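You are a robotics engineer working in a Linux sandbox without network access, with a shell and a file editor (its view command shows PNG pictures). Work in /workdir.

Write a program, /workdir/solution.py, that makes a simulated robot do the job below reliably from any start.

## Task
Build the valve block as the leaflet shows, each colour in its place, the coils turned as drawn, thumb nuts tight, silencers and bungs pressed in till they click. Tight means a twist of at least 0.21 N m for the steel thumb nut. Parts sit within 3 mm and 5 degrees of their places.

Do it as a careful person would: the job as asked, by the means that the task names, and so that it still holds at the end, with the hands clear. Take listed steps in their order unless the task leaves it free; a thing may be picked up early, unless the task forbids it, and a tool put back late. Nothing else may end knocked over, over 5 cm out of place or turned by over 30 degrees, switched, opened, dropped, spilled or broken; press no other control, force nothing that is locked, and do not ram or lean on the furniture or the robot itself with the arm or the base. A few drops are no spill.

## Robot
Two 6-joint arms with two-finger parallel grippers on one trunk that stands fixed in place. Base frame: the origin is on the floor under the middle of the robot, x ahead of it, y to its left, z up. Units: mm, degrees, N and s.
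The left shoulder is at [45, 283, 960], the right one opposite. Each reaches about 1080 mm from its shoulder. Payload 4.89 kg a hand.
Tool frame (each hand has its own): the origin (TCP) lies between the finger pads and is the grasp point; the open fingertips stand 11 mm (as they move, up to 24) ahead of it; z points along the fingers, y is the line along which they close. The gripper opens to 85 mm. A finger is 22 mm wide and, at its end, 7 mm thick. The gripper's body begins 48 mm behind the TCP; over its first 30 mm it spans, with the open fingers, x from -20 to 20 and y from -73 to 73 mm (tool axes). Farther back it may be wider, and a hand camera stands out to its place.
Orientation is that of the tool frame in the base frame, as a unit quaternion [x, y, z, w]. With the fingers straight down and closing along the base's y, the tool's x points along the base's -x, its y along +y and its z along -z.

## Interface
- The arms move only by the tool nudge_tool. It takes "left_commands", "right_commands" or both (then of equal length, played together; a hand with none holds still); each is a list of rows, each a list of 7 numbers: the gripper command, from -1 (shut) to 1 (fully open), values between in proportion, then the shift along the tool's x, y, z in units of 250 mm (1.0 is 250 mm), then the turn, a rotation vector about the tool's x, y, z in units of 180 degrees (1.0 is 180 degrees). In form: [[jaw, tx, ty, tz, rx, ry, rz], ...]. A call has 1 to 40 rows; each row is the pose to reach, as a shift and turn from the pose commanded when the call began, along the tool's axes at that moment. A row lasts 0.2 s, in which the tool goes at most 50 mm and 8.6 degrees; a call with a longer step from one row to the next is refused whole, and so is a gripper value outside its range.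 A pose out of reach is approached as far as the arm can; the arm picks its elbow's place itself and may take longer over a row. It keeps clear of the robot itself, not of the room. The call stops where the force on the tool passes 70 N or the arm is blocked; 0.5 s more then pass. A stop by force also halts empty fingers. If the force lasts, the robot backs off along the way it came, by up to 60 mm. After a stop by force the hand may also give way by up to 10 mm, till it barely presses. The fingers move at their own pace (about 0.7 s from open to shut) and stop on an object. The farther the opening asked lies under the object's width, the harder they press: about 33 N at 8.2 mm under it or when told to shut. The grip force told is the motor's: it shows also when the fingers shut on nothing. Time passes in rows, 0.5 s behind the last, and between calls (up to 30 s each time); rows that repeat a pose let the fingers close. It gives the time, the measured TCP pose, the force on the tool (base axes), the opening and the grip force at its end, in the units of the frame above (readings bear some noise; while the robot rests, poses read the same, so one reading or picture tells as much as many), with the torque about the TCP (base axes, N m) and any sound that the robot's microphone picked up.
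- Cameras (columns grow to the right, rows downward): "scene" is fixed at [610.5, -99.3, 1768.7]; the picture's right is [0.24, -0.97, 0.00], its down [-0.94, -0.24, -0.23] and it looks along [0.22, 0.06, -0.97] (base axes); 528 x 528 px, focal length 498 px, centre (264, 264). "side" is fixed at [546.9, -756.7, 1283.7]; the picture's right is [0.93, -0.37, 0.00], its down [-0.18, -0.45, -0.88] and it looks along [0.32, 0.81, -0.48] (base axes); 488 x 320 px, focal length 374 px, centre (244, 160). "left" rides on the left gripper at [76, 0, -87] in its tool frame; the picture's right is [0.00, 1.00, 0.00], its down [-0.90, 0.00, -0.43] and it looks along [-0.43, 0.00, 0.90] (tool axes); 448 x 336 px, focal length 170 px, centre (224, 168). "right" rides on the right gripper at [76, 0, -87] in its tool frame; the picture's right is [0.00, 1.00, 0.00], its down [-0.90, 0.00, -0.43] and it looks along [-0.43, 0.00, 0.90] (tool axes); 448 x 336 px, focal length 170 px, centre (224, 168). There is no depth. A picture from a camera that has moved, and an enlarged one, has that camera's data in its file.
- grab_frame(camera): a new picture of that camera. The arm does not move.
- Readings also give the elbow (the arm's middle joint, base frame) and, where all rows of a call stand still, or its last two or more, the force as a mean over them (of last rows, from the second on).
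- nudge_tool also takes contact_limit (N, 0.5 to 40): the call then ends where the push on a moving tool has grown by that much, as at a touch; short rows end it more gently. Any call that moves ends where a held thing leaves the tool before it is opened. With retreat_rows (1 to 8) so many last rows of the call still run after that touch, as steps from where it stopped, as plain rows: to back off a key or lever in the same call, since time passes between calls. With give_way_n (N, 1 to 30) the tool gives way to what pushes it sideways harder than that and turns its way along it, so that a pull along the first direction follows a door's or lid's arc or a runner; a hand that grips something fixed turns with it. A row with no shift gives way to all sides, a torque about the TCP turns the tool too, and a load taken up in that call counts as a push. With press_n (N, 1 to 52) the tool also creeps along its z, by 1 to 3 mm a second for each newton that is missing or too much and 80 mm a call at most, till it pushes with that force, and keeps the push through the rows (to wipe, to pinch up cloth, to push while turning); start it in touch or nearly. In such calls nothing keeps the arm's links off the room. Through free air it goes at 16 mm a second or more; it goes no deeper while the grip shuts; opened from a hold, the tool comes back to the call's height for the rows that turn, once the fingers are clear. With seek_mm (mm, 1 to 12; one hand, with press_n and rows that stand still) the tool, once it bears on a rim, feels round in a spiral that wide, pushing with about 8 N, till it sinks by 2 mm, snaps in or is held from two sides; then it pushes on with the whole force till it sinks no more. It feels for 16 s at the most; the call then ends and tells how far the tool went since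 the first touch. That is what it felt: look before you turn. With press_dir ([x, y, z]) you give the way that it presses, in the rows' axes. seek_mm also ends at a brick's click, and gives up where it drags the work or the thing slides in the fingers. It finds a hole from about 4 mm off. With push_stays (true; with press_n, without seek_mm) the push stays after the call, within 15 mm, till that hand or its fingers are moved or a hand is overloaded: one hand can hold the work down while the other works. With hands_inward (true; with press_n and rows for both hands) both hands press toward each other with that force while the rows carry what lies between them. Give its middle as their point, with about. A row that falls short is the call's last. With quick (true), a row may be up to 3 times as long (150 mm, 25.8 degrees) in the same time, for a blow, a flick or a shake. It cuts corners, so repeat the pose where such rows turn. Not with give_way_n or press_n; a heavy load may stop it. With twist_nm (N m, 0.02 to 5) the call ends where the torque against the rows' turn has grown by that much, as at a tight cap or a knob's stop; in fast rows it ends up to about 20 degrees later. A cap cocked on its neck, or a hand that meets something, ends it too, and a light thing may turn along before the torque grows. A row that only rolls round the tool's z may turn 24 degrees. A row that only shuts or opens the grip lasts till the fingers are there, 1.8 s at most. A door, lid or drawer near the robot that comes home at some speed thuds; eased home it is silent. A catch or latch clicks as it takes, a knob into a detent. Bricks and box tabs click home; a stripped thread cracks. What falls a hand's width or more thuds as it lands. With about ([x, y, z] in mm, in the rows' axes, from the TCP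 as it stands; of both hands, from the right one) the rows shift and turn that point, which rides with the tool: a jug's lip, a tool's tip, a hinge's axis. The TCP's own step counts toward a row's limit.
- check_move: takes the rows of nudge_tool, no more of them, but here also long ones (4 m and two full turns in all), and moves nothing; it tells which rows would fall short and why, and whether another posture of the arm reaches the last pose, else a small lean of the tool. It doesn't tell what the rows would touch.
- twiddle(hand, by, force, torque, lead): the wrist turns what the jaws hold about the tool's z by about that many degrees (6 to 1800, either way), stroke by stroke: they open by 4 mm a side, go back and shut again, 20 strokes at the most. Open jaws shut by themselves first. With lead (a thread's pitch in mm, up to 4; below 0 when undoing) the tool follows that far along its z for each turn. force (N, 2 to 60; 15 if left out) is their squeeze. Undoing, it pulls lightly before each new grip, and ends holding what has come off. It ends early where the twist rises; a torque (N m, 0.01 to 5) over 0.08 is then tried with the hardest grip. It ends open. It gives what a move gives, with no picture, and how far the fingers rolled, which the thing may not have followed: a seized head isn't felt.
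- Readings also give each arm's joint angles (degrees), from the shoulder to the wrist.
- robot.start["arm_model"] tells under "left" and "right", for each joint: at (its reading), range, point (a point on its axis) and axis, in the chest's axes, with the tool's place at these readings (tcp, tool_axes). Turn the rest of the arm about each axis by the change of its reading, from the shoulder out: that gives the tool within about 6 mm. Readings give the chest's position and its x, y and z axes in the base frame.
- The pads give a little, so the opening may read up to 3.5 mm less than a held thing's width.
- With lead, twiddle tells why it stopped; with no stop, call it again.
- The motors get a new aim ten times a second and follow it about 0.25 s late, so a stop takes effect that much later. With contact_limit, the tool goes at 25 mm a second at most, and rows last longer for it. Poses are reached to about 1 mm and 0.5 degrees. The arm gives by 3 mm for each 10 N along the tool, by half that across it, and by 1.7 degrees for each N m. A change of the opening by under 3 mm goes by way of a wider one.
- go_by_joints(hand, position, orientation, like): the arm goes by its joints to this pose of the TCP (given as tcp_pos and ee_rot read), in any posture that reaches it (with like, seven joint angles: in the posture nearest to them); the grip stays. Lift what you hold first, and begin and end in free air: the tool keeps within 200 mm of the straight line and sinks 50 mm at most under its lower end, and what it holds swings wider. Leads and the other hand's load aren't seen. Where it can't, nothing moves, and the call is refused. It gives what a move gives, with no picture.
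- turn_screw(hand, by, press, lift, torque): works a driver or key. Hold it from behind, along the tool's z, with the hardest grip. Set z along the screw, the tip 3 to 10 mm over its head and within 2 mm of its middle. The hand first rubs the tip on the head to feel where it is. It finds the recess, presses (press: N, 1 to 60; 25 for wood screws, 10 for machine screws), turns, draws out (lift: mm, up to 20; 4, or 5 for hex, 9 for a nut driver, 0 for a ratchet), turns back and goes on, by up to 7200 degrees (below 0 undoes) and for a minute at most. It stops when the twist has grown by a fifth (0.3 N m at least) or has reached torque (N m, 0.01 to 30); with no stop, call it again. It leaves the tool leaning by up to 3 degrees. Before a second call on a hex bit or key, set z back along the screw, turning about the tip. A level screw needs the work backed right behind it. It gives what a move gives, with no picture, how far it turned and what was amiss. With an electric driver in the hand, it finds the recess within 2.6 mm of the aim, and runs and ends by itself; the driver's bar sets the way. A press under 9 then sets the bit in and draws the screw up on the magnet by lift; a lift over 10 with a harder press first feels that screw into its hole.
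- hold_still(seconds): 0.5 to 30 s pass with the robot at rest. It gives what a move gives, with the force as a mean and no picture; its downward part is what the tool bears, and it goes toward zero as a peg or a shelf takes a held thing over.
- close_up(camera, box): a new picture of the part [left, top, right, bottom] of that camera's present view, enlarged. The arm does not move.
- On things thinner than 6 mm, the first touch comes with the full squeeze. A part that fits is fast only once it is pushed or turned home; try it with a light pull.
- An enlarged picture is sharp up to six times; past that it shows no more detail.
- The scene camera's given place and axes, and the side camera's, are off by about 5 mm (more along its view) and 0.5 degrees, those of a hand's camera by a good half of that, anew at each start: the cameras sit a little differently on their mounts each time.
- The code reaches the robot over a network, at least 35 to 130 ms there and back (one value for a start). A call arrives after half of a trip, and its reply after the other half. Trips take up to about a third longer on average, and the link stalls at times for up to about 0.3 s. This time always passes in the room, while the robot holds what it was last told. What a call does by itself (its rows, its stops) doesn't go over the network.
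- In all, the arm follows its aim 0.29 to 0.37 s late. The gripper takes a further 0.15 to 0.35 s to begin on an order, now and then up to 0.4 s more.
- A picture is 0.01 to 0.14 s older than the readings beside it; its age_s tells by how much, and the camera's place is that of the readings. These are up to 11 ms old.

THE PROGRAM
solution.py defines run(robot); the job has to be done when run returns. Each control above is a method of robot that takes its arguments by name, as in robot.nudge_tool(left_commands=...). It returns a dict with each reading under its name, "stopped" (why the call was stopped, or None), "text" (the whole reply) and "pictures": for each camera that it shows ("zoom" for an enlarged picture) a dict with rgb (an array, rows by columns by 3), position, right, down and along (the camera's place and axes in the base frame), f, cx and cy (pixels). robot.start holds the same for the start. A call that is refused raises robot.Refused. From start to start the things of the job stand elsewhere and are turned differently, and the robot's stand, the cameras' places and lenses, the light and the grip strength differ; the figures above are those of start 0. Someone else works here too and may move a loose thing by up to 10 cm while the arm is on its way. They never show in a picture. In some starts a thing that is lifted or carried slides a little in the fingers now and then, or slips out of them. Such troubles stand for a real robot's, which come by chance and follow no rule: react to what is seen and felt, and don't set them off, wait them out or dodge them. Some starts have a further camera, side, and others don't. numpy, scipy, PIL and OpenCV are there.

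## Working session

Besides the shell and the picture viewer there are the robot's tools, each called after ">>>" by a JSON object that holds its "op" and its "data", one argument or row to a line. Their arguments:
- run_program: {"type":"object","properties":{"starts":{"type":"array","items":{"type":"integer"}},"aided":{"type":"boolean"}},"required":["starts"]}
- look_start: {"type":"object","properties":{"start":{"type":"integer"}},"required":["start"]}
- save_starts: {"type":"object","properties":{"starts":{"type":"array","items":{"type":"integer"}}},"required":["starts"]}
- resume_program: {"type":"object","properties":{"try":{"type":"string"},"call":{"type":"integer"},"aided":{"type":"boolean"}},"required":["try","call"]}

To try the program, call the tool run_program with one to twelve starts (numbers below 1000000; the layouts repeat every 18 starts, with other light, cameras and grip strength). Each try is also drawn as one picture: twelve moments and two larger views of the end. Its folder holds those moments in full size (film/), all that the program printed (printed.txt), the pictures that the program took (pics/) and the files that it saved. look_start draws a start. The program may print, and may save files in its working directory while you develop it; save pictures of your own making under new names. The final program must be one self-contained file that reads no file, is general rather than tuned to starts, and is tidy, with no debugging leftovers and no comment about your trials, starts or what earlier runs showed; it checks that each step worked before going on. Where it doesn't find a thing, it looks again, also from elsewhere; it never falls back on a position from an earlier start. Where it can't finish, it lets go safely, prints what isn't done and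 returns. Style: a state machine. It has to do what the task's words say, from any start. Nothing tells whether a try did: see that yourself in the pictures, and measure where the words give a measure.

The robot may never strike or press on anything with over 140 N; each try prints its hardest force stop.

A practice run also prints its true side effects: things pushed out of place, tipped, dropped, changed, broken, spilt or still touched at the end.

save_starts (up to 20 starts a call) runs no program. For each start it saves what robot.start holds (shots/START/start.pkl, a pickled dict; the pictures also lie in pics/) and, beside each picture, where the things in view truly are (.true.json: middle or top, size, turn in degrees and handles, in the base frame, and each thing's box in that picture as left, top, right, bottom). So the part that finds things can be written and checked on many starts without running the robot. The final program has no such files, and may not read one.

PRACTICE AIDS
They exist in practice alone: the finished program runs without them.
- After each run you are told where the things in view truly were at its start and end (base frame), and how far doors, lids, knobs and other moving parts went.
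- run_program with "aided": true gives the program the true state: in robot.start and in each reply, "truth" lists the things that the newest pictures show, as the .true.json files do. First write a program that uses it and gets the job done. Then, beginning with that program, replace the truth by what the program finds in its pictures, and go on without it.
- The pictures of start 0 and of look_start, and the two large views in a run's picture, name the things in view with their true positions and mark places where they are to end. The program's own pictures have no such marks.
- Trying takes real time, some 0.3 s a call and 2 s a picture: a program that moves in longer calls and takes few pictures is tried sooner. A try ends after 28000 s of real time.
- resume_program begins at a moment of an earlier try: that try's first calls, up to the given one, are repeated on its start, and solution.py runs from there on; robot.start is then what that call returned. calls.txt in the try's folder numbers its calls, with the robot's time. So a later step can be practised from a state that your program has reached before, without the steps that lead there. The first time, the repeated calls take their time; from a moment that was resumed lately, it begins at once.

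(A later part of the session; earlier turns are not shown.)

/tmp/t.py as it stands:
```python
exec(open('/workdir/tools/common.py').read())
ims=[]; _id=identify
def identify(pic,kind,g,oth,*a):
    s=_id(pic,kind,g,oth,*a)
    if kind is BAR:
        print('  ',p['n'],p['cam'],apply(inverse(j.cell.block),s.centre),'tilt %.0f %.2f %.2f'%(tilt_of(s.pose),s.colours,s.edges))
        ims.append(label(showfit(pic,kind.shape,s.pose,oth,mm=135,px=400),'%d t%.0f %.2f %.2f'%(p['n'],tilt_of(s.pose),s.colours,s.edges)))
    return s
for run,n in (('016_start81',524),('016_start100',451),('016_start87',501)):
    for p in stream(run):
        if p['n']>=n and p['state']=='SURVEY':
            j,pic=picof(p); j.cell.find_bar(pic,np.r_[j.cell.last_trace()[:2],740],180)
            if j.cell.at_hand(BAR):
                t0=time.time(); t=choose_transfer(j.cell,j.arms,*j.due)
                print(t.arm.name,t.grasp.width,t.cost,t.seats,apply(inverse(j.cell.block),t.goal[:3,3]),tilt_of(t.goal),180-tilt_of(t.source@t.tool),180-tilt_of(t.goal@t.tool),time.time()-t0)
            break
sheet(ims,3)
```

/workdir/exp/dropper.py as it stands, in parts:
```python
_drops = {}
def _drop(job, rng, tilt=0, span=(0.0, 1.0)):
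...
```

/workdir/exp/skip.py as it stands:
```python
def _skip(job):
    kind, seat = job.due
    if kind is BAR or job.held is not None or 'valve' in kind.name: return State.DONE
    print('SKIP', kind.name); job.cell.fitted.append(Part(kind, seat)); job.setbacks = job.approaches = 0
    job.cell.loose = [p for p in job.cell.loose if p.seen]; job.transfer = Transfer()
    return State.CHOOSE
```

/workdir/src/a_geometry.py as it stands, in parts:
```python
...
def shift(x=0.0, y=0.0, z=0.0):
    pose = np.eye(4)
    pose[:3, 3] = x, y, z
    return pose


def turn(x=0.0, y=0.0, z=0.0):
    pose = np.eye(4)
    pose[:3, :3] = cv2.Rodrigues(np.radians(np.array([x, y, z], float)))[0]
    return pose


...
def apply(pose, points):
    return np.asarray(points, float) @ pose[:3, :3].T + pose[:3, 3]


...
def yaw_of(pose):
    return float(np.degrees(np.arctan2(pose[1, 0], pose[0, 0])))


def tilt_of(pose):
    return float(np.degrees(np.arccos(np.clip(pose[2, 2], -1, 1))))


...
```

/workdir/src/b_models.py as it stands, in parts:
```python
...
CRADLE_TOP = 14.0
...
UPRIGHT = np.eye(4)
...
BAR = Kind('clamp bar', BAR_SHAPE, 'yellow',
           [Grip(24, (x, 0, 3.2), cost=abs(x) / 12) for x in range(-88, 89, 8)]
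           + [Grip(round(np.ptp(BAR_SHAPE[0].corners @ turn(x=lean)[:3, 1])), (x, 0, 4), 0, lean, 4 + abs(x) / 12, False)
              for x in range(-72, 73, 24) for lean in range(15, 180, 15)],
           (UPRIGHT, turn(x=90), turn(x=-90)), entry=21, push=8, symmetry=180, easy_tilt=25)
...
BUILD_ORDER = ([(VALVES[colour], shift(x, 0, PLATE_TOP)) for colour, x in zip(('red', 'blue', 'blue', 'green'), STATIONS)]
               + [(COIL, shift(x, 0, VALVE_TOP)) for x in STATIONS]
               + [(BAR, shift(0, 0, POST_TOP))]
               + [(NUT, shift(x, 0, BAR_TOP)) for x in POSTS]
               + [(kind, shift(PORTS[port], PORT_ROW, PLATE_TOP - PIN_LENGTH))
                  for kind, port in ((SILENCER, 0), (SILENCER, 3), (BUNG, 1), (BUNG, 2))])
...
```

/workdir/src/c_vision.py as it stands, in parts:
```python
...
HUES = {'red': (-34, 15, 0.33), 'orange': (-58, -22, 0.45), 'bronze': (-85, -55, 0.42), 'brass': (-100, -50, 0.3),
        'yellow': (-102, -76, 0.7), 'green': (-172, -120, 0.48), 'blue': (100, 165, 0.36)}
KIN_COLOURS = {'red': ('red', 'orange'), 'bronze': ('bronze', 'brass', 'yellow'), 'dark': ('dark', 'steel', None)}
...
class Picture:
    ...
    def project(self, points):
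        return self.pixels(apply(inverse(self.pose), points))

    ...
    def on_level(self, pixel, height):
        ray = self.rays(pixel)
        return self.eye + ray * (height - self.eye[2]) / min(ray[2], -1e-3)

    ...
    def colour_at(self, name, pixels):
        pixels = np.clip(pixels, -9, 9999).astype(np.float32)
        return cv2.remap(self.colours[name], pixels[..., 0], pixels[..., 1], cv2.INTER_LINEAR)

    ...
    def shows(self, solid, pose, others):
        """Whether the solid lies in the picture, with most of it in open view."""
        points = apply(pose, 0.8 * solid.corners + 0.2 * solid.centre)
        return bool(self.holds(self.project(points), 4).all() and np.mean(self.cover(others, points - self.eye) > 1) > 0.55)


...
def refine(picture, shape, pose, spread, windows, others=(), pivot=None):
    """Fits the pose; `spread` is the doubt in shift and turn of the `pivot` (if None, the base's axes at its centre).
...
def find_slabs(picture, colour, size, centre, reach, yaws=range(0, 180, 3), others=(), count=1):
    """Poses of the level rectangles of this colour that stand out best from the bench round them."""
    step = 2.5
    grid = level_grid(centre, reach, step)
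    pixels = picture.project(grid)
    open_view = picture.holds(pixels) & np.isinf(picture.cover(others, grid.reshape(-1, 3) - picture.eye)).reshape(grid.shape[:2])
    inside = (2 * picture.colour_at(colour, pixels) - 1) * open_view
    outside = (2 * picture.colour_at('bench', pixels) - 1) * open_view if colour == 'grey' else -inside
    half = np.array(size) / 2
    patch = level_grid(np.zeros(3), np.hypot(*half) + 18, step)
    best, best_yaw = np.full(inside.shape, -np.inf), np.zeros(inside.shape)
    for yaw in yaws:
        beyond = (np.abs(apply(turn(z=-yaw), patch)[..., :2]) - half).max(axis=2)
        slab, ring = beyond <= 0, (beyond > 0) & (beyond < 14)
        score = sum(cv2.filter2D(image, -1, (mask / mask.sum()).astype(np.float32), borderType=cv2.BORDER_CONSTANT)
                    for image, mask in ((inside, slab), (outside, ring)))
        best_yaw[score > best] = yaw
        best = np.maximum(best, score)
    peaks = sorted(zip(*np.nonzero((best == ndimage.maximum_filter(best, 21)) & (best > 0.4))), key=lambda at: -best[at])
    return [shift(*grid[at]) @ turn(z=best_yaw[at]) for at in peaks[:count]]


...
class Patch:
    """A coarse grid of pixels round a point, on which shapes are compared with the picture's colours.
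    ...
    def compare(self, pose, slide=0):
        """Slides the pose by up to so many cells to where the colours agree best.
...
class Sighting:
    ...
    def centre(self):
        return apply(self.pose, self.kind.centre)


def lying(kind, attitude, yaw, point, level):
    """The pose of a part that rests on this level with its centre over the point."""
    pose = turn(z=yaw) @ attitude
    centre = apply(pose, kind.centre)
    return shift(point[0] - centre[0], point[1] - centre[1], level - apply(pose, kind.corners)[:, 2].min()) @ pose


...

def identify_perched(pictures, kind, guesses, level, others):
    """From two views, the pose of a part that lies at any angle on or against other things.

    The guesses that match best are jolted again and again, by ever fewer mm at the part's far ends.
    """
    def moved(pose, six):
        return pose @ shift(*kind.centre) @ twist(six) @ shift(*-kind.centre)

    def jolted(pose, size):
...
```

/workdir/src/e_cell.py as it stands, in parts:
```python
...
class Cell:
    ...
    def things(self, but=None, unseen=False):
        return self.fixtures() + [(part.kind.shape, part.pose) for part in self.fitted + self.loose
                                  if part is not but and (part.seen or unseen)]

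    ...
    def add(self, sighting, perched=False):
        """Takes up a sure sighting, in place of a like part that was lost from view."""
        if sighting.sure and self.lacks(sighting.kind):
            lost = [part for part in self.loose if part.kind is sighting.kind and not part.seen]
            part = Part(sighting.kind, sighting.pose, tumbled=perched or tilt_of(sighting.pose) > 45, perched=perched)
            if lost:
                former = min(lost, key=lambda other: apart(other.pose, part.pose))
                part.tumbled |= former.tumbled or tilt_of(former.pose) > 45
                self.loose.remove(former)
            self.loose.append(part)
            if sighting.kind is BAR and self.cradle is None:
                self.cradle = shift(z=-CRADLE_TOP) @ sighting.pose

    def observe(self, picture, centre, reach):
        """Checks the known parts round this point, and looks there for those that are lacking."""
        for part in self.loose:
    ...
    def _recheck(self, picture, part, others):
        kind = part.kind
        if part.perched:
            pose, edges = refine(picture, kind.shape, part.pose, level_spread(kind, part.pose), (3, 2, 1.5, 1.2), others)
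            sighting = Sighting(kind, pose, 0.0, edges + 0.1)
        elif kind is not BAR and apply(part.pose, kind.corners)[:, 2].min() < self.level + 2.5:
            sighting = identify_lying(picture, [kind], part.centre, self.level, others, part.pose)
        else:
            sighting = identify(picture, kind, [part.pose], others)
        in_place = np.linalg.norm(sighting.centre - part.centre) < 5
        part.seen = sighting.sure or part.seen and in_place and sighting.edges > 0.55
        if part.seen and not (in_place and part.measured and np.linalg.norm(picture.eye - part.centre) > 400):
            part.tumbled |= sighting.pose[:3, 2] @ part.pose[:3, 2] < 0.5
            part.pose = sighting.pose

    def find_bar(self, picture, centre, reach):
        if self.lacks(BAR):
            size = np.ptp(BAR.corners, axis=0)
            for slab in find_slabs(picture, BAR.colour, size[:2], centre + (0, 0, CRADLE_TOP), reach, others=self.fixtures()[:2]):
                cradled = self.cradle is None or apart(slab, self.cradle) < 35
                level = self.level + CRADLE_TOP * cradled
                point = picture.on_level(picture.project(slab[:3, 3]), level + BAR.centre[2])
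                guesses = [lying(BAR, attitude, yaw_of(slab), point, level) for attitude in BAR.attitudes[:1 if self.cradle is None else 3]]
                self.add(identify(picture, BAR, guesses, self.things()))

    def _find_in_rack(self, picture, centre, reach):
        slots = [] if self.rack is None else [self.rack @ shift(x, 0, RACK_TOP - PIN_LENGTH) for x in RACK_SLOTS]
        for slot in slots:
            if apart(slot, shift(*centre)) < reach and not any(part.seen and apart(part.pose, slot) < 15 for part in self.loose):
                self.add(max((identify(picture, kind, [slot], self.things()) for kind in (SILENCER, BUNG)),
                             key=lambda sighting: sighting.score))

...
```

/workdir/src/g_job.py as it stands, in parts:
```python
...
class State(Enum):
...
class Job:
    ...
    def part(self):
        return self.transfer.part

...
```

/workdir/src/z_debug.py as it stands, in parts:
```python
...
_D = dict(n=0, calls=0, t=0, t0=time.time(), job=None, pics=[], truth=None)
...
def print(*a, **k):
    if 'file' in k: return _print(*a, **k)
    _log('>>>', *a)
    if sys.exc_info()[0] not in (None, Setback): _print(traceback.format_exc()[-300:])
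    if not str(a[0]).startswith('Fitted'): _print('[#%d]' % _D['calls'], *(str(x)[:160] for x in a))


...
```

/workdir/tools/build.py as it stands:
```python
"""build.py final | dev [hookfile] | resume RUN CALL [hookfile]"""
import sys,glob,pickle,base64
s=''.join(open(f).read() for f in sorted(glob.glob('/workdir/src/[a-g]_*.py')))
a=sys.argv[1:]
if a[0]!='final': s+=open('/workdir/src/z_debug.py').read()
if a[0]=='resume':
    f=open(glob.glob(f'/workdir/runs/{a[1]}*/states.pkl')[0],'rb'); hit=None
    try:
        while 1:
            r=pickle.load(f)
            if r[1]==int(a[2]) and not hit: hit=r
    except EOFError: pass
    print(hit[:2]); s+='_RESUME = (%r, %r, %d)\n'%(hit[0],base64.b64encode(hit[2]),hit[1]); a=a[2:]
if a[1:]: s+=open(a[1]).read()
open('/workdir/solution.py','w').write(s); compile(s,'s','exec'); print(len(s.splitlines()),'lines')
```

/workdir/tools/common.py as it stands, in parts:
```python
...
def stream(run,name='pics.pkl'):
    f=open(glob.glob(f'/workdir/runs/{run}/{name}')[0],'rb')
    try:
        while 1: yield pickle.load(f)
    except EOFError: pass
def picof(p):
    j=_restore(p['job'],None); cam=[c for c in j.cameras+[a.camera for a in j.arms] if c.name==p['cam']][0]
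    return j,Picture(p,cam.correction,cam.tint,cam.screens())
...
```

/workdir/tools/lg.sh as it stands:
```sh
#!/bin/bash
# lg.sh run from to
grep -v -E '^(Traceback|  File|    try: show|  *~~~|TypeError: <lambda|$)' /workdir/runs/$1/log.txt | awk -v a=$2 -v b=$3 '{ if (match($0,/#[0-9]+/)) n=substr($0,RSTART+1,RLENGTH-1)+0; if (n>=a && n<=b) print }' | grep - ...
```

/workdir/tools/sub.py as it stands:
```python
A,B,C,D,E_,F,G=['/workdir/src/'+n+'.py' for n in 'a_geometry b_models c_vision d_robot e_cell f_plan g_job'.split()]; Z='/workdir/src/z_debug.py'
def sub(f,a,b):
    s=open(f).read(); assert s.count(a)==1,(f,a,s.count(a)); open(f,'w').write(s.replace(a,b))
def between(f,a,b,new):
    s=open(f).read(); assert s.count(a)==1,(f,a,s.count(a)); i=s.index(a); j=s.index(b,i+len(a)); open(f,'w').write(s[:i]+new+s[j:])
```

View /tmp/a.png

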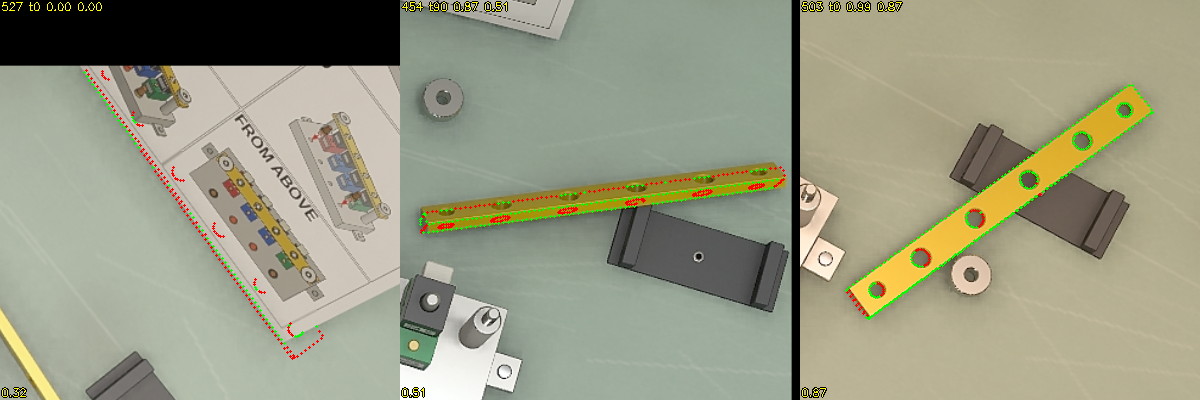

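```bash
cd /workdir; sed -n '/^def best_fit/,/^def /p' src/c_vision.py | head -12; cat > /tmp/p.py <<'E'
exec(open('/workdir/tools/sub.py').read())
sub(C,"""    inside = (2 * picture.colour_at(colour, pixels) - 1) * open_view
""","""    inside = (2 * picture.colour_at(colour, pixels) - (colour == 'grey')) * open_view
""")
sub(C,"def identify_perched(",'''def identify_fallen_bar(picture, point, yaw, level, others):
    """The bar, seen round this point: flat on the bench or the cradle, or else at any height and slope, which its length shows."""
    def at_height(height, roll=0):
        return shift(*picture.on_level(picture.project(point), level + height)) @ turn(z=yaw) @ turn(x=roll) @ shift(*-BAR.centre)

    flat = max((identify(picture, BAR, [at_height(base + BAR.centre[2])], others) for base in (0, 4, CRADLE_TOP)),
               key=lambda sighting: sighting.edges)
    patch = Patch(picture, BAR, point, others, BAR.colour)
    guesses = [patch.compare(at_height(height, roll), patch.slide)[2] for height in (8, 20) for roll in range(-90, 91, 30)]
    pose, edges = max((refine(picture, BAR.shape, guess, (6, 6, 8, 15, 15, 5), (8, 6, 4, 3, 2, 1.2, 1), others) for guess in guesses),
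                      key=lambda fit: fit[1])
    return flat if edges < flat.edges + 0.08 else Sighting(BAR, pose, patch.compare(pose)[1], edges)


def identify_perched(''')
between(E_,"                cradled = self.cradle is None","    def _find_in_rack",'''                if self.cradle is None:
                    self.add(identify(picture, BAR, [lying(BAR, UPRIGHT, yaw_of(slab), slab[:3, 3], slab[2, 3])], self.things()))
                else:
                    self.add(identify_fallen_bar(picture, slab[:3, 3], yaw_of(slab), self.level, self.things()))

''')
sub(E_,"""            if sighting.kind is BAR and self.cradle is None:
                self.cradle = shift(z=-CRADLE_TOP) @ sighting.pose
""","""            if sighting.kind is BAR and self.cradle is None:
                self.cradle = shift(z=-CRADLE_TOP) @ sighting.pose
            elif sighting.kind is BAR:
                part.tumbled = True
""")
sub(E_,"""        elif kind is not BAR and apply(""","""        elif kind is BAR and part.tumbled:
            sighting = identify_fallen_bar(picture, part.centre, yaw_of(part.pose), self.level, others)
        elif kind is not BAR and apply(""")
E
python /tmp/p.py; sed -i 's/_id=identify$/_id=identify_fallen_bar/; s/^def identify(pic,kind,g,oth,\*a):/def identify_fallen_bar(pic,a,b,c,oth):/; s/    s=_id(pic,kind,g,oth,\*a)/    s=_id(pic,a,b,c,oth); kind=BAR/' /tmp/t.py; python /tmp/t.py
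cat > /tmp/t2.py <<'E'
exec(open('/workdir/tools/common.py').read())
for run,n in (('016_start87',501),('016_start100',400),('016_start81',470)):
    for p in stream(run):
        if p['n']>=n and p['state']=='APPROACH':
            j,pic=picof(p)
            if j.part.kind is BAR:
                t0=time.time(); s=identify_fallen_bar(pic,j.part.centre,yaw_of(j.part.pose),j.cell.level,j.cell.things(but=j.part))
                print(p['n'],s.centre,'tilt %.1f %.2f %.2f'%(tilt_of(s.pose),s.colours,s.edges),[(t['centre'],t['tilt'],t['foot_top_z']) for t in p['truth'] if 'bar' in t['name']],time.time()-t0)
E
python /tmp/t2.py
```

```text
def best_fit(picture, shape, guesses, spread, windows, others=()):
    fits = [refine(picture, shape, guess, spread, windows, others) for guess in guesses]
    return max(fits, key=lambda fit: fit[1], default=(None, 0.0))


def block_guesses(picture, centre, reach, yaws=range(0, 180, 3), count=1):
   454 scene [165.19 119.27  18.05] tilt 47 1.00 0.88
right 19 12.45555688659736 False [-265.2  -148.36   10.39] 59.99999999999999 19.215835878768644 14.999999999999972 0.8137359619140625
   503 scene [220.99  83.26   8.  ] tilt 0 0.99 0.87
right 24 6.716166427537718 True [ 0.  0. 86.] 0.0 0.0 0.0 0.28375935554504395
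507 [ 921.96 -320.75  746.93] tilt 2.6 0.99 0.98 [([923.0, -320.0, 747.0], 180, [743.0, 751.0])] 0.7416903972625732
508 [ 921.67 -320.65  747.29] tilt 3.6 0.99 0.99 [([923.0, -320.0, 747.0], 180, [743.0, 751.0])] 0.7824914455413818
516 [ 921.79 -320.15  747.11] tilt 5.9 1.00 0.99 [([923.0, -320.0, 747.0], 180, [743.0, 751.0])] 0.8453686237335205
517 [ 921.55 -320.61  747.18] tilt 2.9 1.00 1.00 [([923.0, -320.0, 747.0], 180, [743.0, 751.0])] 0.7577362060546875
525 [ 921.96 -320.17  747.12] tilt 6.3 1.00 0.99 [([923.0, -320.0, 747.0], 180, [743.0, 751.0])] 0.7018156051635742
526 [ 921.88 -320.18  747.2 ] tilt 4.4 1.00 0.99 [([923.0, -320.0, 747.0], 180, [743.0, 751.0])] 0.7154614925384521
534 [ 921.89 -320.22  747.4 ] tilt 6.2 0.99 0.99 [([923.0, -320.0, 747.0], 180, [743.0, 751.0])] 0.7313554286956787
535 [ 921.   -320.35  748.59] tilt 0.0 1.00 0.92 [([923.0, -320.0, 747.0], 180, [743.0, 751.0])] 0.6550791263580322
543 [ 921.49 -320.77  747.13] tilt 3.2 1.00 0.99 [([923.0, -320.0, 747.0], 180, [743.0, 751.0])] 0.699336051940918
548 [ 920.89 -320.24  748.59] tilt 0.0 1.00 0.94 [([923.0, -320.0, 747.0], 180, [743.0, 751.0])] 0.8197262287139893
438 [1049.02 -283.09  757.98] tilt 0.0 1.00 0.92 [([1049.0, -283.0, 758.0], 0, [754.0, 762.0])] 0.6887438297271729
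511 [ 943.   -241.13  758.57] tilt 0.0 0.45 0.84 [([943.0, -240.0, 758.0], 0, [754.0, 762.0])] 0.8278965950012207
```

```bash
cd /workdir; cat > /tmp/p.py <<'E'
exec(open('/workdir/tools/sub.py').read())
sub(C,"'yellow': (-102, -76, 0.7)","'yellow': (-104, -76, 0.55)")
between(C,"def identify_fallen_bar(","def identify_perched(",'''def identify_fallen_bar(picture, point, yaw, level, others):
    """The bar, seen round this point. It is long enough to show its height, and whether it lies flat."""
    def sight(height, roll, tilt_doubt):
        guess = shift(*picture.on_level(picture.project(point), level + height)) @ turn(z=yaw) @ turn(x=roll) @ shift(*-BAR.centre)
        pose, edges = refine(picture, BAR.shape, patch.compare(guess, patch.slide)[2], (6, 6, 8, tilt_doubt, tilt_doubt, 5),
                             (8, 6, 4, 3, 2, 1.2, 1), others)
        return Sighting(BAR, pose, patch.compare(pose)[1], edges - 0.08 * bool(tilt_doubt))

    patch = Patch(picture, BAR, point, others, BAR.colour)
    sightings = [sight(height, 0, 0) for height in (4, 10, 18)]
    sightings += [sight(height, roll, 15) for height in (8, 20) for roll in range(-90, 91, 30)]
    return max(sightings, key=lambda sighting: sighting.score)


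''')
E
python /tmp/p.py; python /tmp/t.py; python /tmp/t2.py | cut -c1-60
```

```text
   527 scene [178.28  58.52   9.17] tilt 89 0.99 0.91
right 8 20.919904547635838 False [ 109.93 -143.52   10.39] 59.99999999999999 1.309397480272935 30.0 0.9869332313537598
   454 scene [165.19 119.27  18.05] tilt 47 1.00 0.80
right 19 12.45555688659736 False [-265.2  -148.36   10.39] 59.99999999999999 19.215835878768644 14.999999999999972 0.715202808380127
   503 scene [220.73  82.45  10.7 ] tilt 0 0.99 0.88
right 24 6.7946966970153735 True [ 0.  0. 86.] 0.0 0.0 0.0 0.36602282524108887
507 [ 922.03 -320.67  746.72] tilt 0.0 1.00 0.97 [([923.0, -
508 [ 921.84 -320.54  746.85] tilt 0.0 1.00 0.99 [([923.0, -
516 [ 921.69 -320.48  746.83] tilt 0.0 1.00 0.97 [([923.0, -
517 [ 921.69 -320.55  746.77] tilt 0.0 1.00 0.98 [([923.0, -
525 [ 921.9  -320.55  746.72] tilt 0.0 1.00 0.97 [([923.0, -
526 [ 921.84 -320.41  746.85] tilt 0.0 1.00 0.98 [([923.0, -
534 [ 921.8  -320.57  747.1 ] tilt 0.0 1.00 0.97 [([923.0, -
535 [ 921.65 -320.63  747.15] tilt 0.0 1.00 0.98 [([923.0, -
543 [ 921.58 -320.65  746.97] tilt 0.0 1.00 0.97 [([923.0, -
548 [ 921.64 -320.58  747.24] tilt 0.0 1.00 0.97 [([923.0, -
438 [1049.79 -283.91  756.65] tilt 0.0 1.00 0.98 [([1049.0, 
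511 [ 942.99 -240.68  757.61] tilt 0.0 0.70 0.90 [([943.0, -
```

```bash
cd /workdir; (cat exp/dropper.py exp/skip.py; cat <<'E'
BUILD_ORDER[:] = [BUILD_ORDER[i] for i in (8, 11, 13, 12, 14, 9, 10)] + BUILD_ORDER[:8]
def _hook(job, state):
    if time.time() - _D['t0'] > 3000 or job.cell and len(job.cell.fitted) >= 7: return State.DONE
    if job.setbacks >= 4: return _skip(job)
    if state is State.CARRY and job.transfer.seats:
        n = len(job.cell.fitted); c = _drops[n] = _drops.get(n, 0) + 1
        rng = np.random.default_rng(int(_D['t'] * 10))
        if c <= (3 if n == 0 else 1): return _drop(job, rng, 0, (0, 0.6) if n == 0 else (0, 0.12) if n < 4 else (0.7, 1))
E
) > exp/late.py; python tools/build.py dev exp/late.py
```

```text
2421 lines
```

>>> {"op": "run_program", "data": {
  "starts": [85,88,89,97],
  "aided": true
}}

```text
start 85: the program ran to its end; ended at 2093 s after 968 calls; force stops 0; side effects: none; picture: runs/017_start85/film.png
truly, at the start (base frame, mm): red air valve middle [672.0, 143.0, 774.0], turned -68.0 degrees; solenoid coil middle [707.0, -191.0, 753.0], turned -158.0 degrees; blue air valve middle [748.0, 182.0, 774.0], turned 140.0 degrees; solenoid coil middle [996.0, -29.0, 753.0], turned 104.0 degrees; blue air valve middle [924.0, 10.0, 774.0], turned -148.0 degrees; solenoid coil middle [849.0, -196.0, 753.0], turned -50.0 degrees; green air valve middle [801.0, 252.0, 774.0], turned 94.0 degrees; solenoid coil middle [782.0, -210.0, 753.0], turned 138.0 degrees; yellow clamp bar middle [943.0, -240.0, 758.0], turned -90.0 degrees; steel thumb nut middle [686.0, -105.0, 747.0], turned 92.0 degrees; steel thumb nut middle [990.0, -320.0, 747.0], turned 174.0 degrees; bronze silencer middle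 [953.0, 319.0, 764.0], turned -90.0 degrees; bronze silencer middle [953.0, 273.0, 764.0], turned -90.0 degrees; orange port bung middle [953.0, 227.0, 758.0], turned -90.0 degrees; orange port bung middle [953.0, 181.0, 758.0], turned -90.0 degrees
truly, at the end (base frame, mm): red air valve middle [672.0, 143.0, 774.0], turned -68.0 degrees; solenoid coil middle [707.0, -191.0, 753.0], turned -158.0 degrees; blue air valve middle [748.0, 182.0, 774.0], turned 140.0 degrees; solenoid coil middle [996.0, -29.0, 753.0], turned 104.0 degrees; blue air valve middle [929.0, 9.0, 774.0], turned -155.0 degrees; solenoid coil middle [799.0, -257.0, 753.0], turned -56.0 degrees; green air valve middle [801.0, 252.0, 774.0], turned 94.0 degrees; solenoid coil middle [782.0, -210.0, 753.0], turned 138.0 degrees; yellow clamp bar middle [841.0, 0.0, 830.0], turned -90.0 degrees; steel thumb nut middle [794.0, 55.0, 777.0], turned -97.0 degrees; steel thumb nut middle [840.0, 106.0, 842.0], turned 57.0 degrees; bronze silencer middle [780.0, 78.0, 779.0], turned -30.0 degrees; bronze silencer middle [780.0, -78.0, 779.0], turned 86.0 degrees; orange port bung middle [819.0, -55.0, 777.0], turned -128.0 degrees; orange port bung middle [780.0, 26.0, 772.0], turned -15.0 degrees
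[#65] DROP bar [224.  98.  18.] t0 from [226.  99.  70.]
[#85] DROP bar [91. 50.  4.] t0 from [ 94.  49. 150.]
[#105] DROP bar [79. 42.  4.] t0 from [132.  43. 157.]
[#147] DROP silencer [-268.   98.   36.] t0 from [-268.   96.   87.]
[#205] BACK_OFF: the silencer does not go home
[#253] DROP bung [-219.   54.    7.] t90 from [-228.   61.   87.]
[#314] DROP silencer [  25. -134.    8.] t97 from [  23. -147.   54.]
[#378] DROP bung [ 55. -21.  37.] t90 from [ 18. -81. 100.]
[#454] GRASP: the hand touched something on its way down to the bung
[#582] SEARCH: no bung is to be seen
[#582] SKIP bung
[#596] DROP nut [-55. -46.  37.] t180 from [-91. -31. 155.]
[#962] APPROACH: the hand does not get at the thumb nut
[#964] APPROACH: the hand does not get at the thumb nut
[#966] APPROACH: the hand does not get at the thumb nut
[#968] APPROACH: the hand does not get at the thumb nut
[#968] SKIP thumb nut
[#968] fitted 7 t 2092.6 real 2726

start 88: the program ran to its end; ended at 2102 s after 951 calls; force stops 0; side effects: none; picture: runs/017_start88/film.png
truly, at the start (base frame, mm): red air valve middle [704.0, 32.0, 774.0], turned 145.0 degrees; solenoid coil middle [1018.0, -153.0, 753.0], turned -12.0 degrees; blue air valve middle [911.0, -76.0, 774.0], turned 21.0 degrees; solenoid coil middle [645.0, -93.0, 753.0], turned 8.0 degrees; blue air valve middle [991.0, -32.0, 774.0], turned -103.0 degrees; solenoid coil middle [907.0, 118.0, 753.0], turned 67.0 degrees; green air valve middle [887.0, 225.0, 774.0], turned 170.0 degrees; solenoid coil middle [734.0, -150.0, 753.0], turned 130.0 degrees; yellow clamp bar middle [943.0, -240.0, 758.0], turned -90.0 degrees; steel thumb nut middle [785.0, -289.0, 747.0], turned 110.0 degrees; steel thumb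 nut middle [724.0, -226.0, 747.0], turned 86.0 degrees; bronze silencer middle [953.0, 319.0, 764.0], turned -90.0 degrees; bronze silencer middle [953.0, 273.0, 764.0], turned -90.0 degrees; orange port bung middle [953.0, 227.0, 758.0], turned -90.0 degrees; orange port bung middle [953.0, 181.0, 758.0], turned -90.0 degrees
truly, at the end (base frame, mm): red air valve middle [704.0, 32.0, 774.0], turned 145.0 degrees; solenoid coil middle [1018.0, -154.0, 753.0], turned -12.0 degrees; blue air valve middle [914.0, -76.0, 774.0], turned 16.0 degrees; solenoid coil middle [645.0, -93.0, 753.0], turned 8.0 degrees; blue air valve middle [991.0, -32.0, 774.0], turned -103.0 degrees; solenoid coil middle [907.0, 118.0, 753.0], turned 67.0 degrees; green air valve middle [685.0, 161.0, 774.0], turned 0.0 degrees; solenoid coil middle [732.0, -152.0, 753.0], turned 132.0 degrees; yellow clamp bar middle [840.0, -1.0, 830.0], turned -90.0 degrees; steel thumb nut middle [840.0, 106.0, 842.0], turned 92.0 degrees; steel thumb nut middle [991.0, -163.0, 754.0], turned 116.0 degrees; bronze silencer middle [780.0, 78.0, 779.0], turned -16.0 degrees; bronze silencer middle [780.0, -78.0, 779.0], turned 94.0 degrees; orange port bung middle [780.0, -27.0, 776.0], turned 152.0 degrees; orange port bung middle [780.0, 26.0, 772.0], turned -106.0 degrees; blue plug middle [820.0, -523.0, 763.0], turned 90.0 degrees
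[#65] DROP bar [83. 50. 11.] t90 from [ 88.  45. 151.]
[#118] DROP bar [160. -96.  29.] t167 from [158. -82.  99.]
[#185] DROP bar [ 42. -68.  33.] t180 from [ 49. -87. 112.]
[#230] DROP silencer [-274.   88.   19.] t0 from [-276.   86.   98.]
[#272] DROP bung [-205.   85.    6.] t90 from [-229.   80.  139.]
[#315] DROP silencer [-236.   78.    7.] t97 from [-262.   72.  132.]
[#423] DROP bung [  31. -124.    6.] t90 from [ -18. -100.  120.]
[#471] PRESS_HOME: the bung is not in the fingers
[#629] SEARCH: no bung is to be seen
[#629] SKIP bung
[#660] DROP nut [-84.  -7. 101.] t0 from [-85.  -8. 154.]
[#748] BACK_OFF: the thumb nut does not go home
[#935] GRASP: the hand touched something on its way down to the thumb nut
[#951] fitted 6 t 2097.0 real 3015

start 89: the program ran to its end; ended at 2304 s after 823 calls; force stops 0; side effects: none; picture: runs/017_start89/film.png
truly, at the start (base frame, mm): red air valve middle [403.0, -28.0, 774.0], turned 50.0 degrees; solenoid coil middle [763.0, -436.0, 753.0], turned 144.0 degrees; blue air valve middle [769.0, -126.0, 774.0], turned -14.0 degrees; solenoid coil middle [841.0, -547.0, 753.0], turned 139.0 degrees; blue air valve middle [600.0, -334.0, 774.0], turned -157.0 degrees; solenoid coil middle [1083.0, -510.0, 753.0], turned -29.0 degrees; green air valve middle [757.0, 75.0, 774.0], turned 22.0 degrees; solenoid coil middle [940.0, -443.0, 753.0], turned 143.0 degrees; yellow clamp bar middle [978.0, -351.0, 758.0], turned -45.0 degrees; steel thumb nut middle [906.0, -184.0, 747.0], turned -32.0 degrees; steel thumb nut middle [889.0, -413.0, 747.0], turned -66.0 degrees; bronze silencer middle [590.0, 51.0, 764.0], turned -45.0 degrees; bronze silencer middle [622.0, 18.0, 764.0],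 turned -45.0 degrees; orange port bung middle [655.0, -14.0, 758.0], turned -45.0 degrees; orange port bung middle [687.0, -47.0, 758.0], turned -45.0 degrees
truly, at the end (base frame, mm): red air valve middle [403.0, -28.0, 774.0], turned 50.0 degrees; solenoid coil middle [763.0, -436.0, 753.0], turned 144.0 degrees; blue air valve middle [770.0, -126.0, 774.0], turned -15.0 degrees; solenoid coil middle [841.0, -547.0, 753.0], turned 139.0 degrees; blue air valve middle [600.0, -334.0, 774.0], turned -157.0 degrees; solenoid coil middle [1083.0, -510.0, 753.0], turned -29.0 degrees; green air valve middle [757.0, 75.0, 774.0], turned 22.0 degrees; solenoid coil middle [940.0, -443.0, 753.0], turned 143.0 degrees; yellow clamp bar middle [736.0, -255.0, 830.0], turned -45.0 degrees; steel thumb nut middle [506.0, -137.0, 754.0], turned 134.0 degrees; steel thumb nut middle [660.0, -180.0, 847.0], turned -1.0 degrees; bronze silencer middle [638.0, -242.0, 779.0], turned 120.0 degrees; bronze silencer middle [748.0, -352.0, 779.0], turned -124.0 degrees; orange port bung middle [712.0, -315.0, 772.0], turned -159.0 degrees; orange port bung middle [675.0, -279.0, 772.0], turned -89.0 degrees
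[#70] DROP bar [110. 118.  12.] t4 from [108. 118.  92.]
[#90] DROP bar [55. 63.  4.] t0 from [ 55.  59. 134.]
[#106] real the right arm stopped short: stopped in row 5 (right hand): the held thing left the tool; the commanded pose is now the measured one
[#107] DROP bar [15. 72.  4.] t0 from [ -0.  75. 110.]
[#123] CARRY: the right arm stopped short: stopped in row 1 (right hand): the held thing left the tool; the commanded pose is now the measured one
[#164] DROP silencer [-271.   81.   20.] t0 from [-272.   81.   86.]
[#210] DROP bung [-242.   86.    7.] t90 from [-228.   80.   87.]
[#254] DROP silencer [-247.   75.    8.] t97 from [-266.   69.   93.]
[#294] CARRY: the right arm stopped short: stopped in row 12 (right hand): the held thing left the tool; the commanded pose is now the measured one
[#358] DROP bung [ 16. -69.  44.] t0 from [  2. -76. 101.]
[#438] CARRY: the right arm stopped short: stopped in row 4 (right hand): the held thing left the tool; the commanded pose is now the measured one
[#501] DROP nut [-134.  136.    7.] t180 [221.  -3.   7.] t0 from [-91.  18. 155.]
[#553] INSERT: the right arm stopped short: stopped in row 1 (right hand): the held thing left the tool; the commanded pose is now the measured one
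getattr(s.r, name)(**k)
             ~~~~~~~~~~~~~~~~~~^^^^^
           ~~~~~~~~~~~~^^
Refused: it found no way there; nothing moved

[#779] APPROACH: it found no way there; nothing moved
[#781] SURVEY: the left arm stopped short: out of reach
[#823] fitted 5 t 2226.2 real 3073

start 97: the program ran to its end; ended at 245 s after 123 calls; force stops 0; side effects: none; picture: runs/017_start97/film.png
truly, at the start (base frame, mm): red air valve middle [669.0, 342.0, 774.0], turned 178.0 degrees; solenoid coil middle [1042.0, 71.0, 753.0], turned -12.0 degrees; blue air valve middle [794.0, 7.0, 774.0], turned 143.0 degrees; solenoid coil middle [747.0, 359.0, 753.0], turned -162.0 degrees; blue air valve middle [814.0, 296.0, 774.0], turned -163.0 degrees; solenoid coil middle [751.0, 283.0, 753.0], turned -90.0 degrees; green air valve middle [691.0, 84.0, 774.0], turned -91.0 degrees; solenoid coil middle [893.0, 348.0, 753.0], turned 127.0 degrees; yellow clamp bar middle [990.0, 293.0, 758.0], turned 0.0 degrees; steel thumb nut middle [1067.0, 353.0, 747.0], turned -43.0 degrees; steel thumb nut middle [881.0, 71.0, 747.0], turned 2.0 degrees; bronze silencer middle [431.0, 303.0, 764.0], turned 0.0 degrees; bronze silencer middle [477.0, 303.0, 764.0], turned 0.0 degrees; orange port bung middle [523.0, 303.0, 758.0], turned 0.0 degrees; orange port bung middle [569.0, 303.0, 758.0], turned 0.0 degrees; valve block leaflet middle [749.0, 511.0, 873.0], turned 0.0 degrees
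truly, at the end (base frame, mm): red air valve middle [669.0, 342.0, 774.0], turned 178.0 degrees; solenoid coil middle [1042.0, 71.0, 753.0], turned -12.0 degrees; blue air valve middle [794.0, 7.0, 774.0], turned 143.0 degrees; solenoid coil middle [747.0, 359.0, 753.0], turned -162.0 degrees; blue air valve middle [581.0, 34.0, 774.0], turned -120.0 degrees; solenoid coil middle [751.0, 283.0, 753.0], turned -90.0 degrees; green air valve middle [691.0, 84.0, 774.0], turned -91.0 degrees; solenoid coil middle [892.0, 355.0, 753.0], turned 122.0 degrees; yellow clamp bar middle [874.0, 222.0, 752.0], turned -10.0 degrees; steel thumb nut middle [1067.0, 353.0, 747.0], turned -43.0 degrees; steel thumb nut middle [881.0, 71.0, 747.0], turned 2.0 degrees; bronze silencer middle [431.0, 303.0, 764.0], turned 0.0 degrees; bronze silencer middle [477.0, 303.0, 764.0], turned 0.0 degrees; orange port bung middle [523.0, 303.0, 758.0], turned 0.0 degrees; orange port bung middle [569.0, 303.0, 758.0], turned 0.0 degrees
[#66] DROP bar [155. 138.  22.] t171 from [150. 110. 132.]
[#91] DROP bar [123.  33.  12.] t90 from [ 66.  93. 119.]
[#114] CHOOSE: no hand can get at the clamp bar
[#119] CHOOSE: no hand can get at the clamp bar
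[#121] CHOOSE: no hand can get at the clamp bar
[#123] CHOOSE: no hand can get at the clamp bar
[#123] fitted 0 t 244.9 real 327
```

```bash
cd /workdir; F="== (GRASP|PUT|FOLLOW|BACK)|>>>|gripped|held|perched|press_n': (20|30|8|4)|truth"; bash tools/lg.sh 017_start85 160 206 150 | grep -E "$F" | head -24; echo; bash tools/lg.sh 017_start88 452 472 170 | grep -E "$F|heard" | tail -9; echo;  bash tools/lg.sh 017_start89 535 556 190 | grep -E "$F|contact|stopped" | tail -12
```

```text
 truth [938.0,268.0,777.0] -98.0 0 [756.0,797.0]
 gripped [ 2.1 -0.3 -0. 0. 0. 0. ] share 0.52
 truth [772.0,74.0,839.0] -23.0 0 [818.0,860.0]
 held [-0. 0.3 0. 0. -0. -0. ] share 0.81 off goal [ 0.4 0.3 48.5 0.1 0.1 -0. ]
 truth [772.0,74.0,809.0] -23.0 0 [788.0,829.0]
 held [-0.2 0.3 -0. -0. -0. -0. ] share 0.78 off goal [ 0.2 0.6 18.1 0.1 0.1 -0. ]
 #169 nudge l 6 t302 [778.3,77.1,796.7] F [-4.8,2.8,19.3] w 15.6 {'press_n': 20} 
 #171 nudge l 6 t305 [779.2,77.4,794.2] F [-4.0,3.3,26.5] w 15.6 {'press_n': 30.0} 
== BACK_OFF #173 t310 real 381
 truth [771.0,73.0,813.0] -24.0 2 [793.0,834.0]
 held [ 0. -0.3 0. -0. -0. -0. ] share 0.71 off goal [-1. 0.2 20.3 0.1 0.1 -0. ]
 truth [771.0,73.0,811.0] -24.0 2 [790.0,832.0]
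 held [ 0.4 0.3 0. 0. 0. -0. ] share 0.68 off goal [-0.7 0.2 18.1 0.1 0.1 -0. ]
 #179 nudge l 6 t316 [778.6,76.7,794.3] F [-5.1,1.8,20.5] w 15.6 {'press_n': 20} 
 #181 nudge l 6 t320 [778.9,76.9,794.2] F [-6.2,3.2,29.9] w 15.6 {'press_n': 30.0} 
== BACK_OFF #183 t324 real 402
 truth [772.0,74.0,814.0] -24.0 2 [793.0,835.0]
 held [ 0.4 0. 0. -0. 0. -0. ] share 0.69 off goal [ 1.4 0.8 20.4 0.1 0.1 -0.1]
 truth [771.0,73.0,810.0] -24.0 2 [789.0,831.0]
 held [ 0.4 -0.2 0. 0. -0. -0. ] share 0.68 off goal [-0. 0. 16.9 0.1 0.1 -0.1]
 #189 nudge l 6 t331 [778.1,76.5,794.1] F [-5.5,2.4,19.5] w 15.6 {'press_n': 20} 
 #191 nudge l 6 t335 [778.3,76.4,794.1] F [-8.9,3.4,30.5] w 15.6 {'press_n': 30.0} 
== BACK_OFF #193 t339 real 423
 truth [772.0,73.0,814.0] -24.0 2 [793.0,835.0]

== GRASP #455 t928 real 1222 bung right w14 tilt 45/45 cost 9.1 [ 663.4 -154.3 748.3] [779.2 -26.5 758.5] [18. 0. 39.]
 truth [658.0,-165.0,747.0] 149.0 91 [738.0,756.0]
 gripped [0. 0. 0. 0. 0. 0.] share 0.79
 truth [780.0,-28.0,811.0] 156.0 3 [796.0,825.0]
 held [ 0.1 0.9 0. -0. 0. -0. ] share 0.90 off goal [-0.3 1.7 40.8 0.1 -0.2 -0.1]
 truth [782.0,-26.0,788.0] 156.0 3 [774.0,803.0]
 held [-0.5 0.1 -0. 0. 0. 0. ] share 0.94 off goal [-0.5 -0.4 18.3 0.1 -0.2 -0.1]
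 #470 nudge r 6 t958 [766.7,-9.8,804.2] F [-5.9,3.8,18.9] w 0.0 {'press_n': 20} 
>>> PRESS_HOME: the bung is not in the fingers

 #547 twidd r 0 t1541 [660.9,-179.6,863.0] F [0.6,0.5,1.0] w 41.7 {'by': -1800} ['fingers rolled: -242.0','strokes: 5','stopped: it turns too hard,or the strokes slip,at about 0.28 N m']
== BACK_OFF #550 t1679 real 2190
 truth [660.0,-180.0,847.0] -1.0 0 [839.0,854.0]
 held [ 0. 0.7 -9. 0. -0. 0. ] share 0.82 off goal [ 1. 0.4 7.5 0.6 -0.8 0. ]
 #553 nudge r 3 t1682 [660.2,-179.6,879.1] F [-0.8,-0.2,-1.0] w 0.2 ['stopped in row 1 (right hand): the held thing left the tool; the commanded pose is now the measured one']
>>> INSERT: the right arm stopped short: stopped in row 1 (right hand): the held thing left the tool; the commanded pose is now the measured one
```

```bash
cd /workdir; for a in "017_start85 596 962" "017_start88 660 951" "017_start89 553 823"; do echo $a; bash tools/lg.sh $a 150 | grep -E "== (APPROACH|GRASP)|>>>" | sed -E 's/ t[0-9]+ real [0-9]+//; s/ \[[^]]*\]$//; s/thumb //' | awk '{k=$2 $10 $11; if (k!=p) print; p=k}' | head -11; done; bash tools/lg.sh 017_start89 774 783 200 | grep -v see
```

```text
017_start85 596 962
>>> DROP nut [-55. -46. 37.] t180 from
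== APPROACH #611 nut right w28 tilt 15/15 cost 6.9 [ 991.5 -322. 740.3] [700.3 -4.7 740.3]
== GRASP #615 nut right w28 tilt 15/15 cost 5.1 [ 990.6 -320. 740.3] [700.3 -4.7 740.3]
== APPROACH #628 nut left w28 tilt 0/0 cost 1.8 [700.9 -4.7 741.4] [840.1 106.3 834.4]
== GRASP #636 nut left w28 tilt 0/0 cost 0.0 [699.2 -4. 741.4] [840.1 106.3 834.4]
>>> Fitted: nut
== APPROACH #658 nut right w28 tilt 45/45 cost 9.9 [ 757.8 -458.4 754.3] [700.3 -4.7 740.3]
== APPROACH #669 nut right w28 tilt 38/52 cost 10.1 [ 755.1 -458.5 754.3] [700.3 -4.7 740.3]
== APPROACH #680 nut right w28 tilt 38/52 cost 10.0 [ 758.1 -458.5 754.3] [700.3 -4.7 740.3]
== APPROACH #691 nut right w28 tilt 45/45 cost 9.9 [ 760.8 -458.2 754.3] [700.3 -4.7 740.3]
== APPROACH #766 nut right w28 tilt 38/52 cost 10.0 [ 758.5 -458.5 754.3] [700.3 -4.7 740.3]
017_start88 660 951
>>> DROP nut [-84. -7. 101.] t0 from
== APPROACH #674 nut right w28 tilt 0/0 cost 6.6 [ 784.8 -291.1 740.5] [ 654.2 -185.5 740.5]
== GRASP #680 nut right w28 tilt 0/0 cost 4.8 [ 785. -289.3 740.5] [ 654.2 -185.5 740.5]
== APPROACH #692 nut left w28 tilt 0/0 cost 1.8 [ 654.5 -185.5 741.3] [839.2 105.5 834.5]
== GRASP #702 nut left w28 tilt 0/0 cost 0.0 [ 654.4 -184.5 741.3] [839.2 105.5 834.5]
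>>> BACK_OFF: the nut does not go home
== APPROACH #758 nut left w28 tilt 0/0 cost 0.0 [ 654.3 -184.3 741.3] [839.2 105.5 834.5]
== GRASP #762 nut left w28 tilt 0/0 cost 0.0 [ 653.6 -185.3 741.3] [839.2 105.5 834.5]
>>> Fitted: nut
== APPROACH #813 nut right w28 tilt 0/0 cost 1.8 [ 810. -494.6 740.5] [ 839.3 -106.5 834.5]
== APPROACH #829 nut right w28 tilt 45/45 cost 13.3 [ 804.4 -500.1 754.5] [ 654.2 -185.5 740.5]
017_start89 553 823
>>> INSERT: the right arm stopped short: stopped in row 1 (right hand): the held thing left the tool; the commanded pose is now the measured one
== APPROACH #755 nut left w28 tilt 30/60 cost 18.6 [735.8 -64.1 755.3] [ 511.1 -132.8 754.3]
== GRASP #762 nut left w28 tilt 30/60 cost 17.1 [736.2 -64.4 755.3] [ 511.1 -132.8 754.3]
== APPROACH #775 nut left w28 tilt 45/45 cost 9.6 [ 511.4 -133.1 753.4] [609.5 -94.4 740.2]
>>> APPROACH: it found no way there; nothing moved
>>> SURVEY: the left arm stopped short: out of reach
>>> fitted 5 t 2226.2 real 3073
 #774 nudge l 1 t2201 [519.7,-124.9,766.2] F [0.4,-0.2,-0.2] w 37.6 
 #775 nudge l 5 t2203 [520.9,-124.7,817.0] F [-0.6,0.1,-0.3] w 37.6 
== CHOOSE #775 t2203 real 2899
== APPROACH #775 t2203 real 2901 thumb nut left w28 tilt 45/45 cost 9.6 [ 511.4 -133.1 753.4] [609.5 -94.4 740.2] [-15.4 0. 24.9]
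 #776 nudge l 6 t2207 [522.9,-124.7,887.9] F [-0.3,0.7,-0.3] w 37.6 
 #777 nudge l 20 t2212 [464.8,-102.9,895.2] F [0.3,-0.3,0.2] w 37.6 
 #778 nudge l 18 t2216 [491.8,-136.1,893.5] F [0.4,-0.1,-0.1] w 37.6 ['left hand out of reach,approached as far as the arm can: row 16 (row 16: the arm would meet the other arm; short by 4.0 mm and 4.
>>> APPROACH: it found no way there; nothing moved
== RECOVER #779 t2216 real 2911
 #780 nudge l 1 t2217 [491.8,-136.2,893.6] F [-1.0,0.5,-0.3] w 37.6 
== SURVEY #780 t2217 real 2912
 #781 nudge l 20 t2222 [371.7,264.3,940.1] F [0.2,0.4,-0.5] w 37.6 
>>> SURVEY: the left arm stopped short: out of reach
== RECOVER #781 t2222 real 2915
 #782 nudge l 1 t2222 [371.6,264.3,940.1] F [0.4,-0.4,-0.3] w 37.6 
== SURVEY #782 t2222 real 2916
 #783 nudge l 10 t2225 [329.1,330.2,1060.6] F [0.5,-0.2,0.1] w 37.6 
```

```bash
cd /workdir; bash tools/lg.sh 017_start89 503 549 200 | grep -E "== GRASP|truth|held|gripped|twidd|press_n|contact" | cut -c1-175| tail -16; echo; bash tools/lg.sh 017_start88 702 722 175 | grep -E "== GRASP|truth|held|gripped|twidd|press_n|contact" | head -14; grep -E "#778|#781" runs/017_start89/log.txt | grep nudge | cut -c1-600; grep -h "cam \[" runs/017_start88/log.txt runs/017_start89/log.txt
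```

```text
 held [ 0.1 -0.1 0. -0. -0. -0. ] share 0.91 off goal [-0.5 -1.1 18.9 0.2 0.2 0.2]
 truth [659.0,-181.0,861.0] -80.0 1 [854.0,869.0]
 held [-0.4 0.4 0. -0. -0. -0. ] share 0.93 off goal [-0.7 -0.7 20. 0.2 0.2 0.2]
 truth [660.0,-181.0,861.0] -80.0 1 [854.0,869.0]
 held [-0.1 -0.5 -0. -0. -0. 0. ] share 0.95 off goal [ 0.2 -1.2 19.7 0.2 0.2 0.2]
 #533 nudge r 6 t1024 [659.0,-179.6,866.5] F [0.0,3.7,1.5] w 26.9 {'press_n': 4} 
 #534 twidd r 0 t1088 [660.3,-179.5,864.4] F [0.2,0.6,-0.2] w 41.7 {'by': 1800,'torque': 0.315} ['fingers rolled: 1040.0','strokes: 7']
 #536 twidd r 0 t1151 [660.4,-179.7,859.5] F [-0.1,-1.1,0.1] w 41.2 {'by': 1800,'torque': 0.315} ['fingers rolled: 900.0','strokes: 6']
 #538 twidd r 0 t1233 [660.6,-179.8,858.1] F [0.4,-0.4,-0.8] w 41.2 {'by': 1800,'torque': 0.315} ['fingers rolled: 846.0','strokes: 8']
 #540 twidd r 0 t1301 [660.5,-179.7,858.0] F [-0.3,1.2,0.3] w 41.2 {'by': 1800,'torque': 0.315} ['fingers rolled: 603.0','strokes: 7']
 #542 twidd r 0 t1363 [660.4,-179.9,857.9] F [0.3,-0.1,-0.7] w 41.8 {'by': 1800,'torque': 0.315} ['fingers rolled: 650.0','strokes: 8']
 #544 twidd r 0 t1425 [659.8,-179.7,858.0] F [-0.1,0.4,0.1] w 41.8 {'by': 1800,'torque': 0.315} ['fingers rolled: 480.0','strokes: 7']
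 #546 twidd r 0 t1492 [660.9,-179.7,862.1] F [-0.5,0.0,0.1] w 41.7 {'by': -1800} ['fingers rolled: -841.0','strokes: 6']
 #547 twidd r 0 t1541 [660.9,-179.6,863.0] F [0.6,0.5,1.0] w 41.7 {'by': -1800} ['fingers rolled: -242.0','strokes: 5','stopped: it turns too hard,or the strokes slip,at about
 #548 twidd r 0 t1612 [660.5,-179.5,866.2] F [-0.1,0.5,-0.9] w 42.2 {'by': -1800} ['fingers rolled: -990.0','strokes: 6']
 #549 twidd r 0 t1677 [661.1,-179.4,869.1] F [0.2,0.5,-0.2] w 41.7 {'by': -1800} ['fingers rolled: -720.0','strokes: 5']

 truth [654.0,-184.0,747.0] 5.0 0 [740.0,755.0]
== GRASP #702 t1382 real 1819 thumb nut left w28 tilt 0/0 cost 0.0 [ 654.4 -184.5 741.3] [839.2 105.5 834.5] [-0. 0. 26.3]
 truth [655.0,-184.0,748.0] 5.0 1 [740.0,755.0]
 gripped [ 0.4 -0.1 -0. 0. 0. 0. ] share 0.90
 truth [839.0,106.0,875.0] 110.0 1 [867.0,882.0]
 held [-0.8 -0.5 0. -0. 0. 0. ] share 0.97 off goal [-0.8 -0. 33.9 -0.2 0.1 0.1]
 truth [841.0,107.0,859.0] 110.0 1 [851.0,867.0]
 held [ 0.3 -0.1 -0. 0. 0. 0. ] share 0.97 off goal [ 0.5 1.1 18.4 -0.2 -0. 0.1]
 truth [840.0,107.0,860.0] 110.0 1 [853.0,868.0]
 held [-0.2 0.1 0. -0. -0. -0. ] share 0.96 off goal [-0.5 0.6 19.6 -0.2 0.1 0.1]
 #717 nudge l 6 t1407 [840.1,106.6,872.8] F [-0.6,0.6,4.3] w 28.0 {'press_n': 4} 
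 truth [840.0,106.0,859.0] 110.0 1 [851.0,867.0]
 held [0. 0. 0. 0. 0. 0.] share 0.95 off goal [ 0. 0.7 18.5 -0.2 -0. 0.1]
   #778 nudge l 18 t2216 [491.8, -136.1, 893.5] F [0.4, -0.1, -0.1] w 37.6  ['left hand out of reach, approached as far as the arm can: row 16 (row 16: the arm would meet the other arm; short by 4.0 mm and 4.0 degrees)']
   #781 nudge l 20 t2222 [371.7, 264.3, 940.1] F [0.2, 0.4, -0.5] w 37.6  
      cam [1.15, -1.81, 2.81, -0.1, -0.1, 0.3] block [839.6, -0.77, 740.47, -0.0, -0.0, -90.12]
      cam [0.5, -0.91, 4.96, 0.27, -0.22, 0.06] block [839.22, -0.49, 740.54, 0.0, 0.0, -89.96]
      cam [-0.38, -0.3, 0.5, 0.21, -0.21, 0.38] block [734.59, -254.97, 740.24, 0.0, 0.0, -44.89]
      cam [0.76, 3.2, 4.45, 0.08, -0.03, -0.01] block [734.45, -254.4, 740.29, 0.0, 0.0, -45.01]
```

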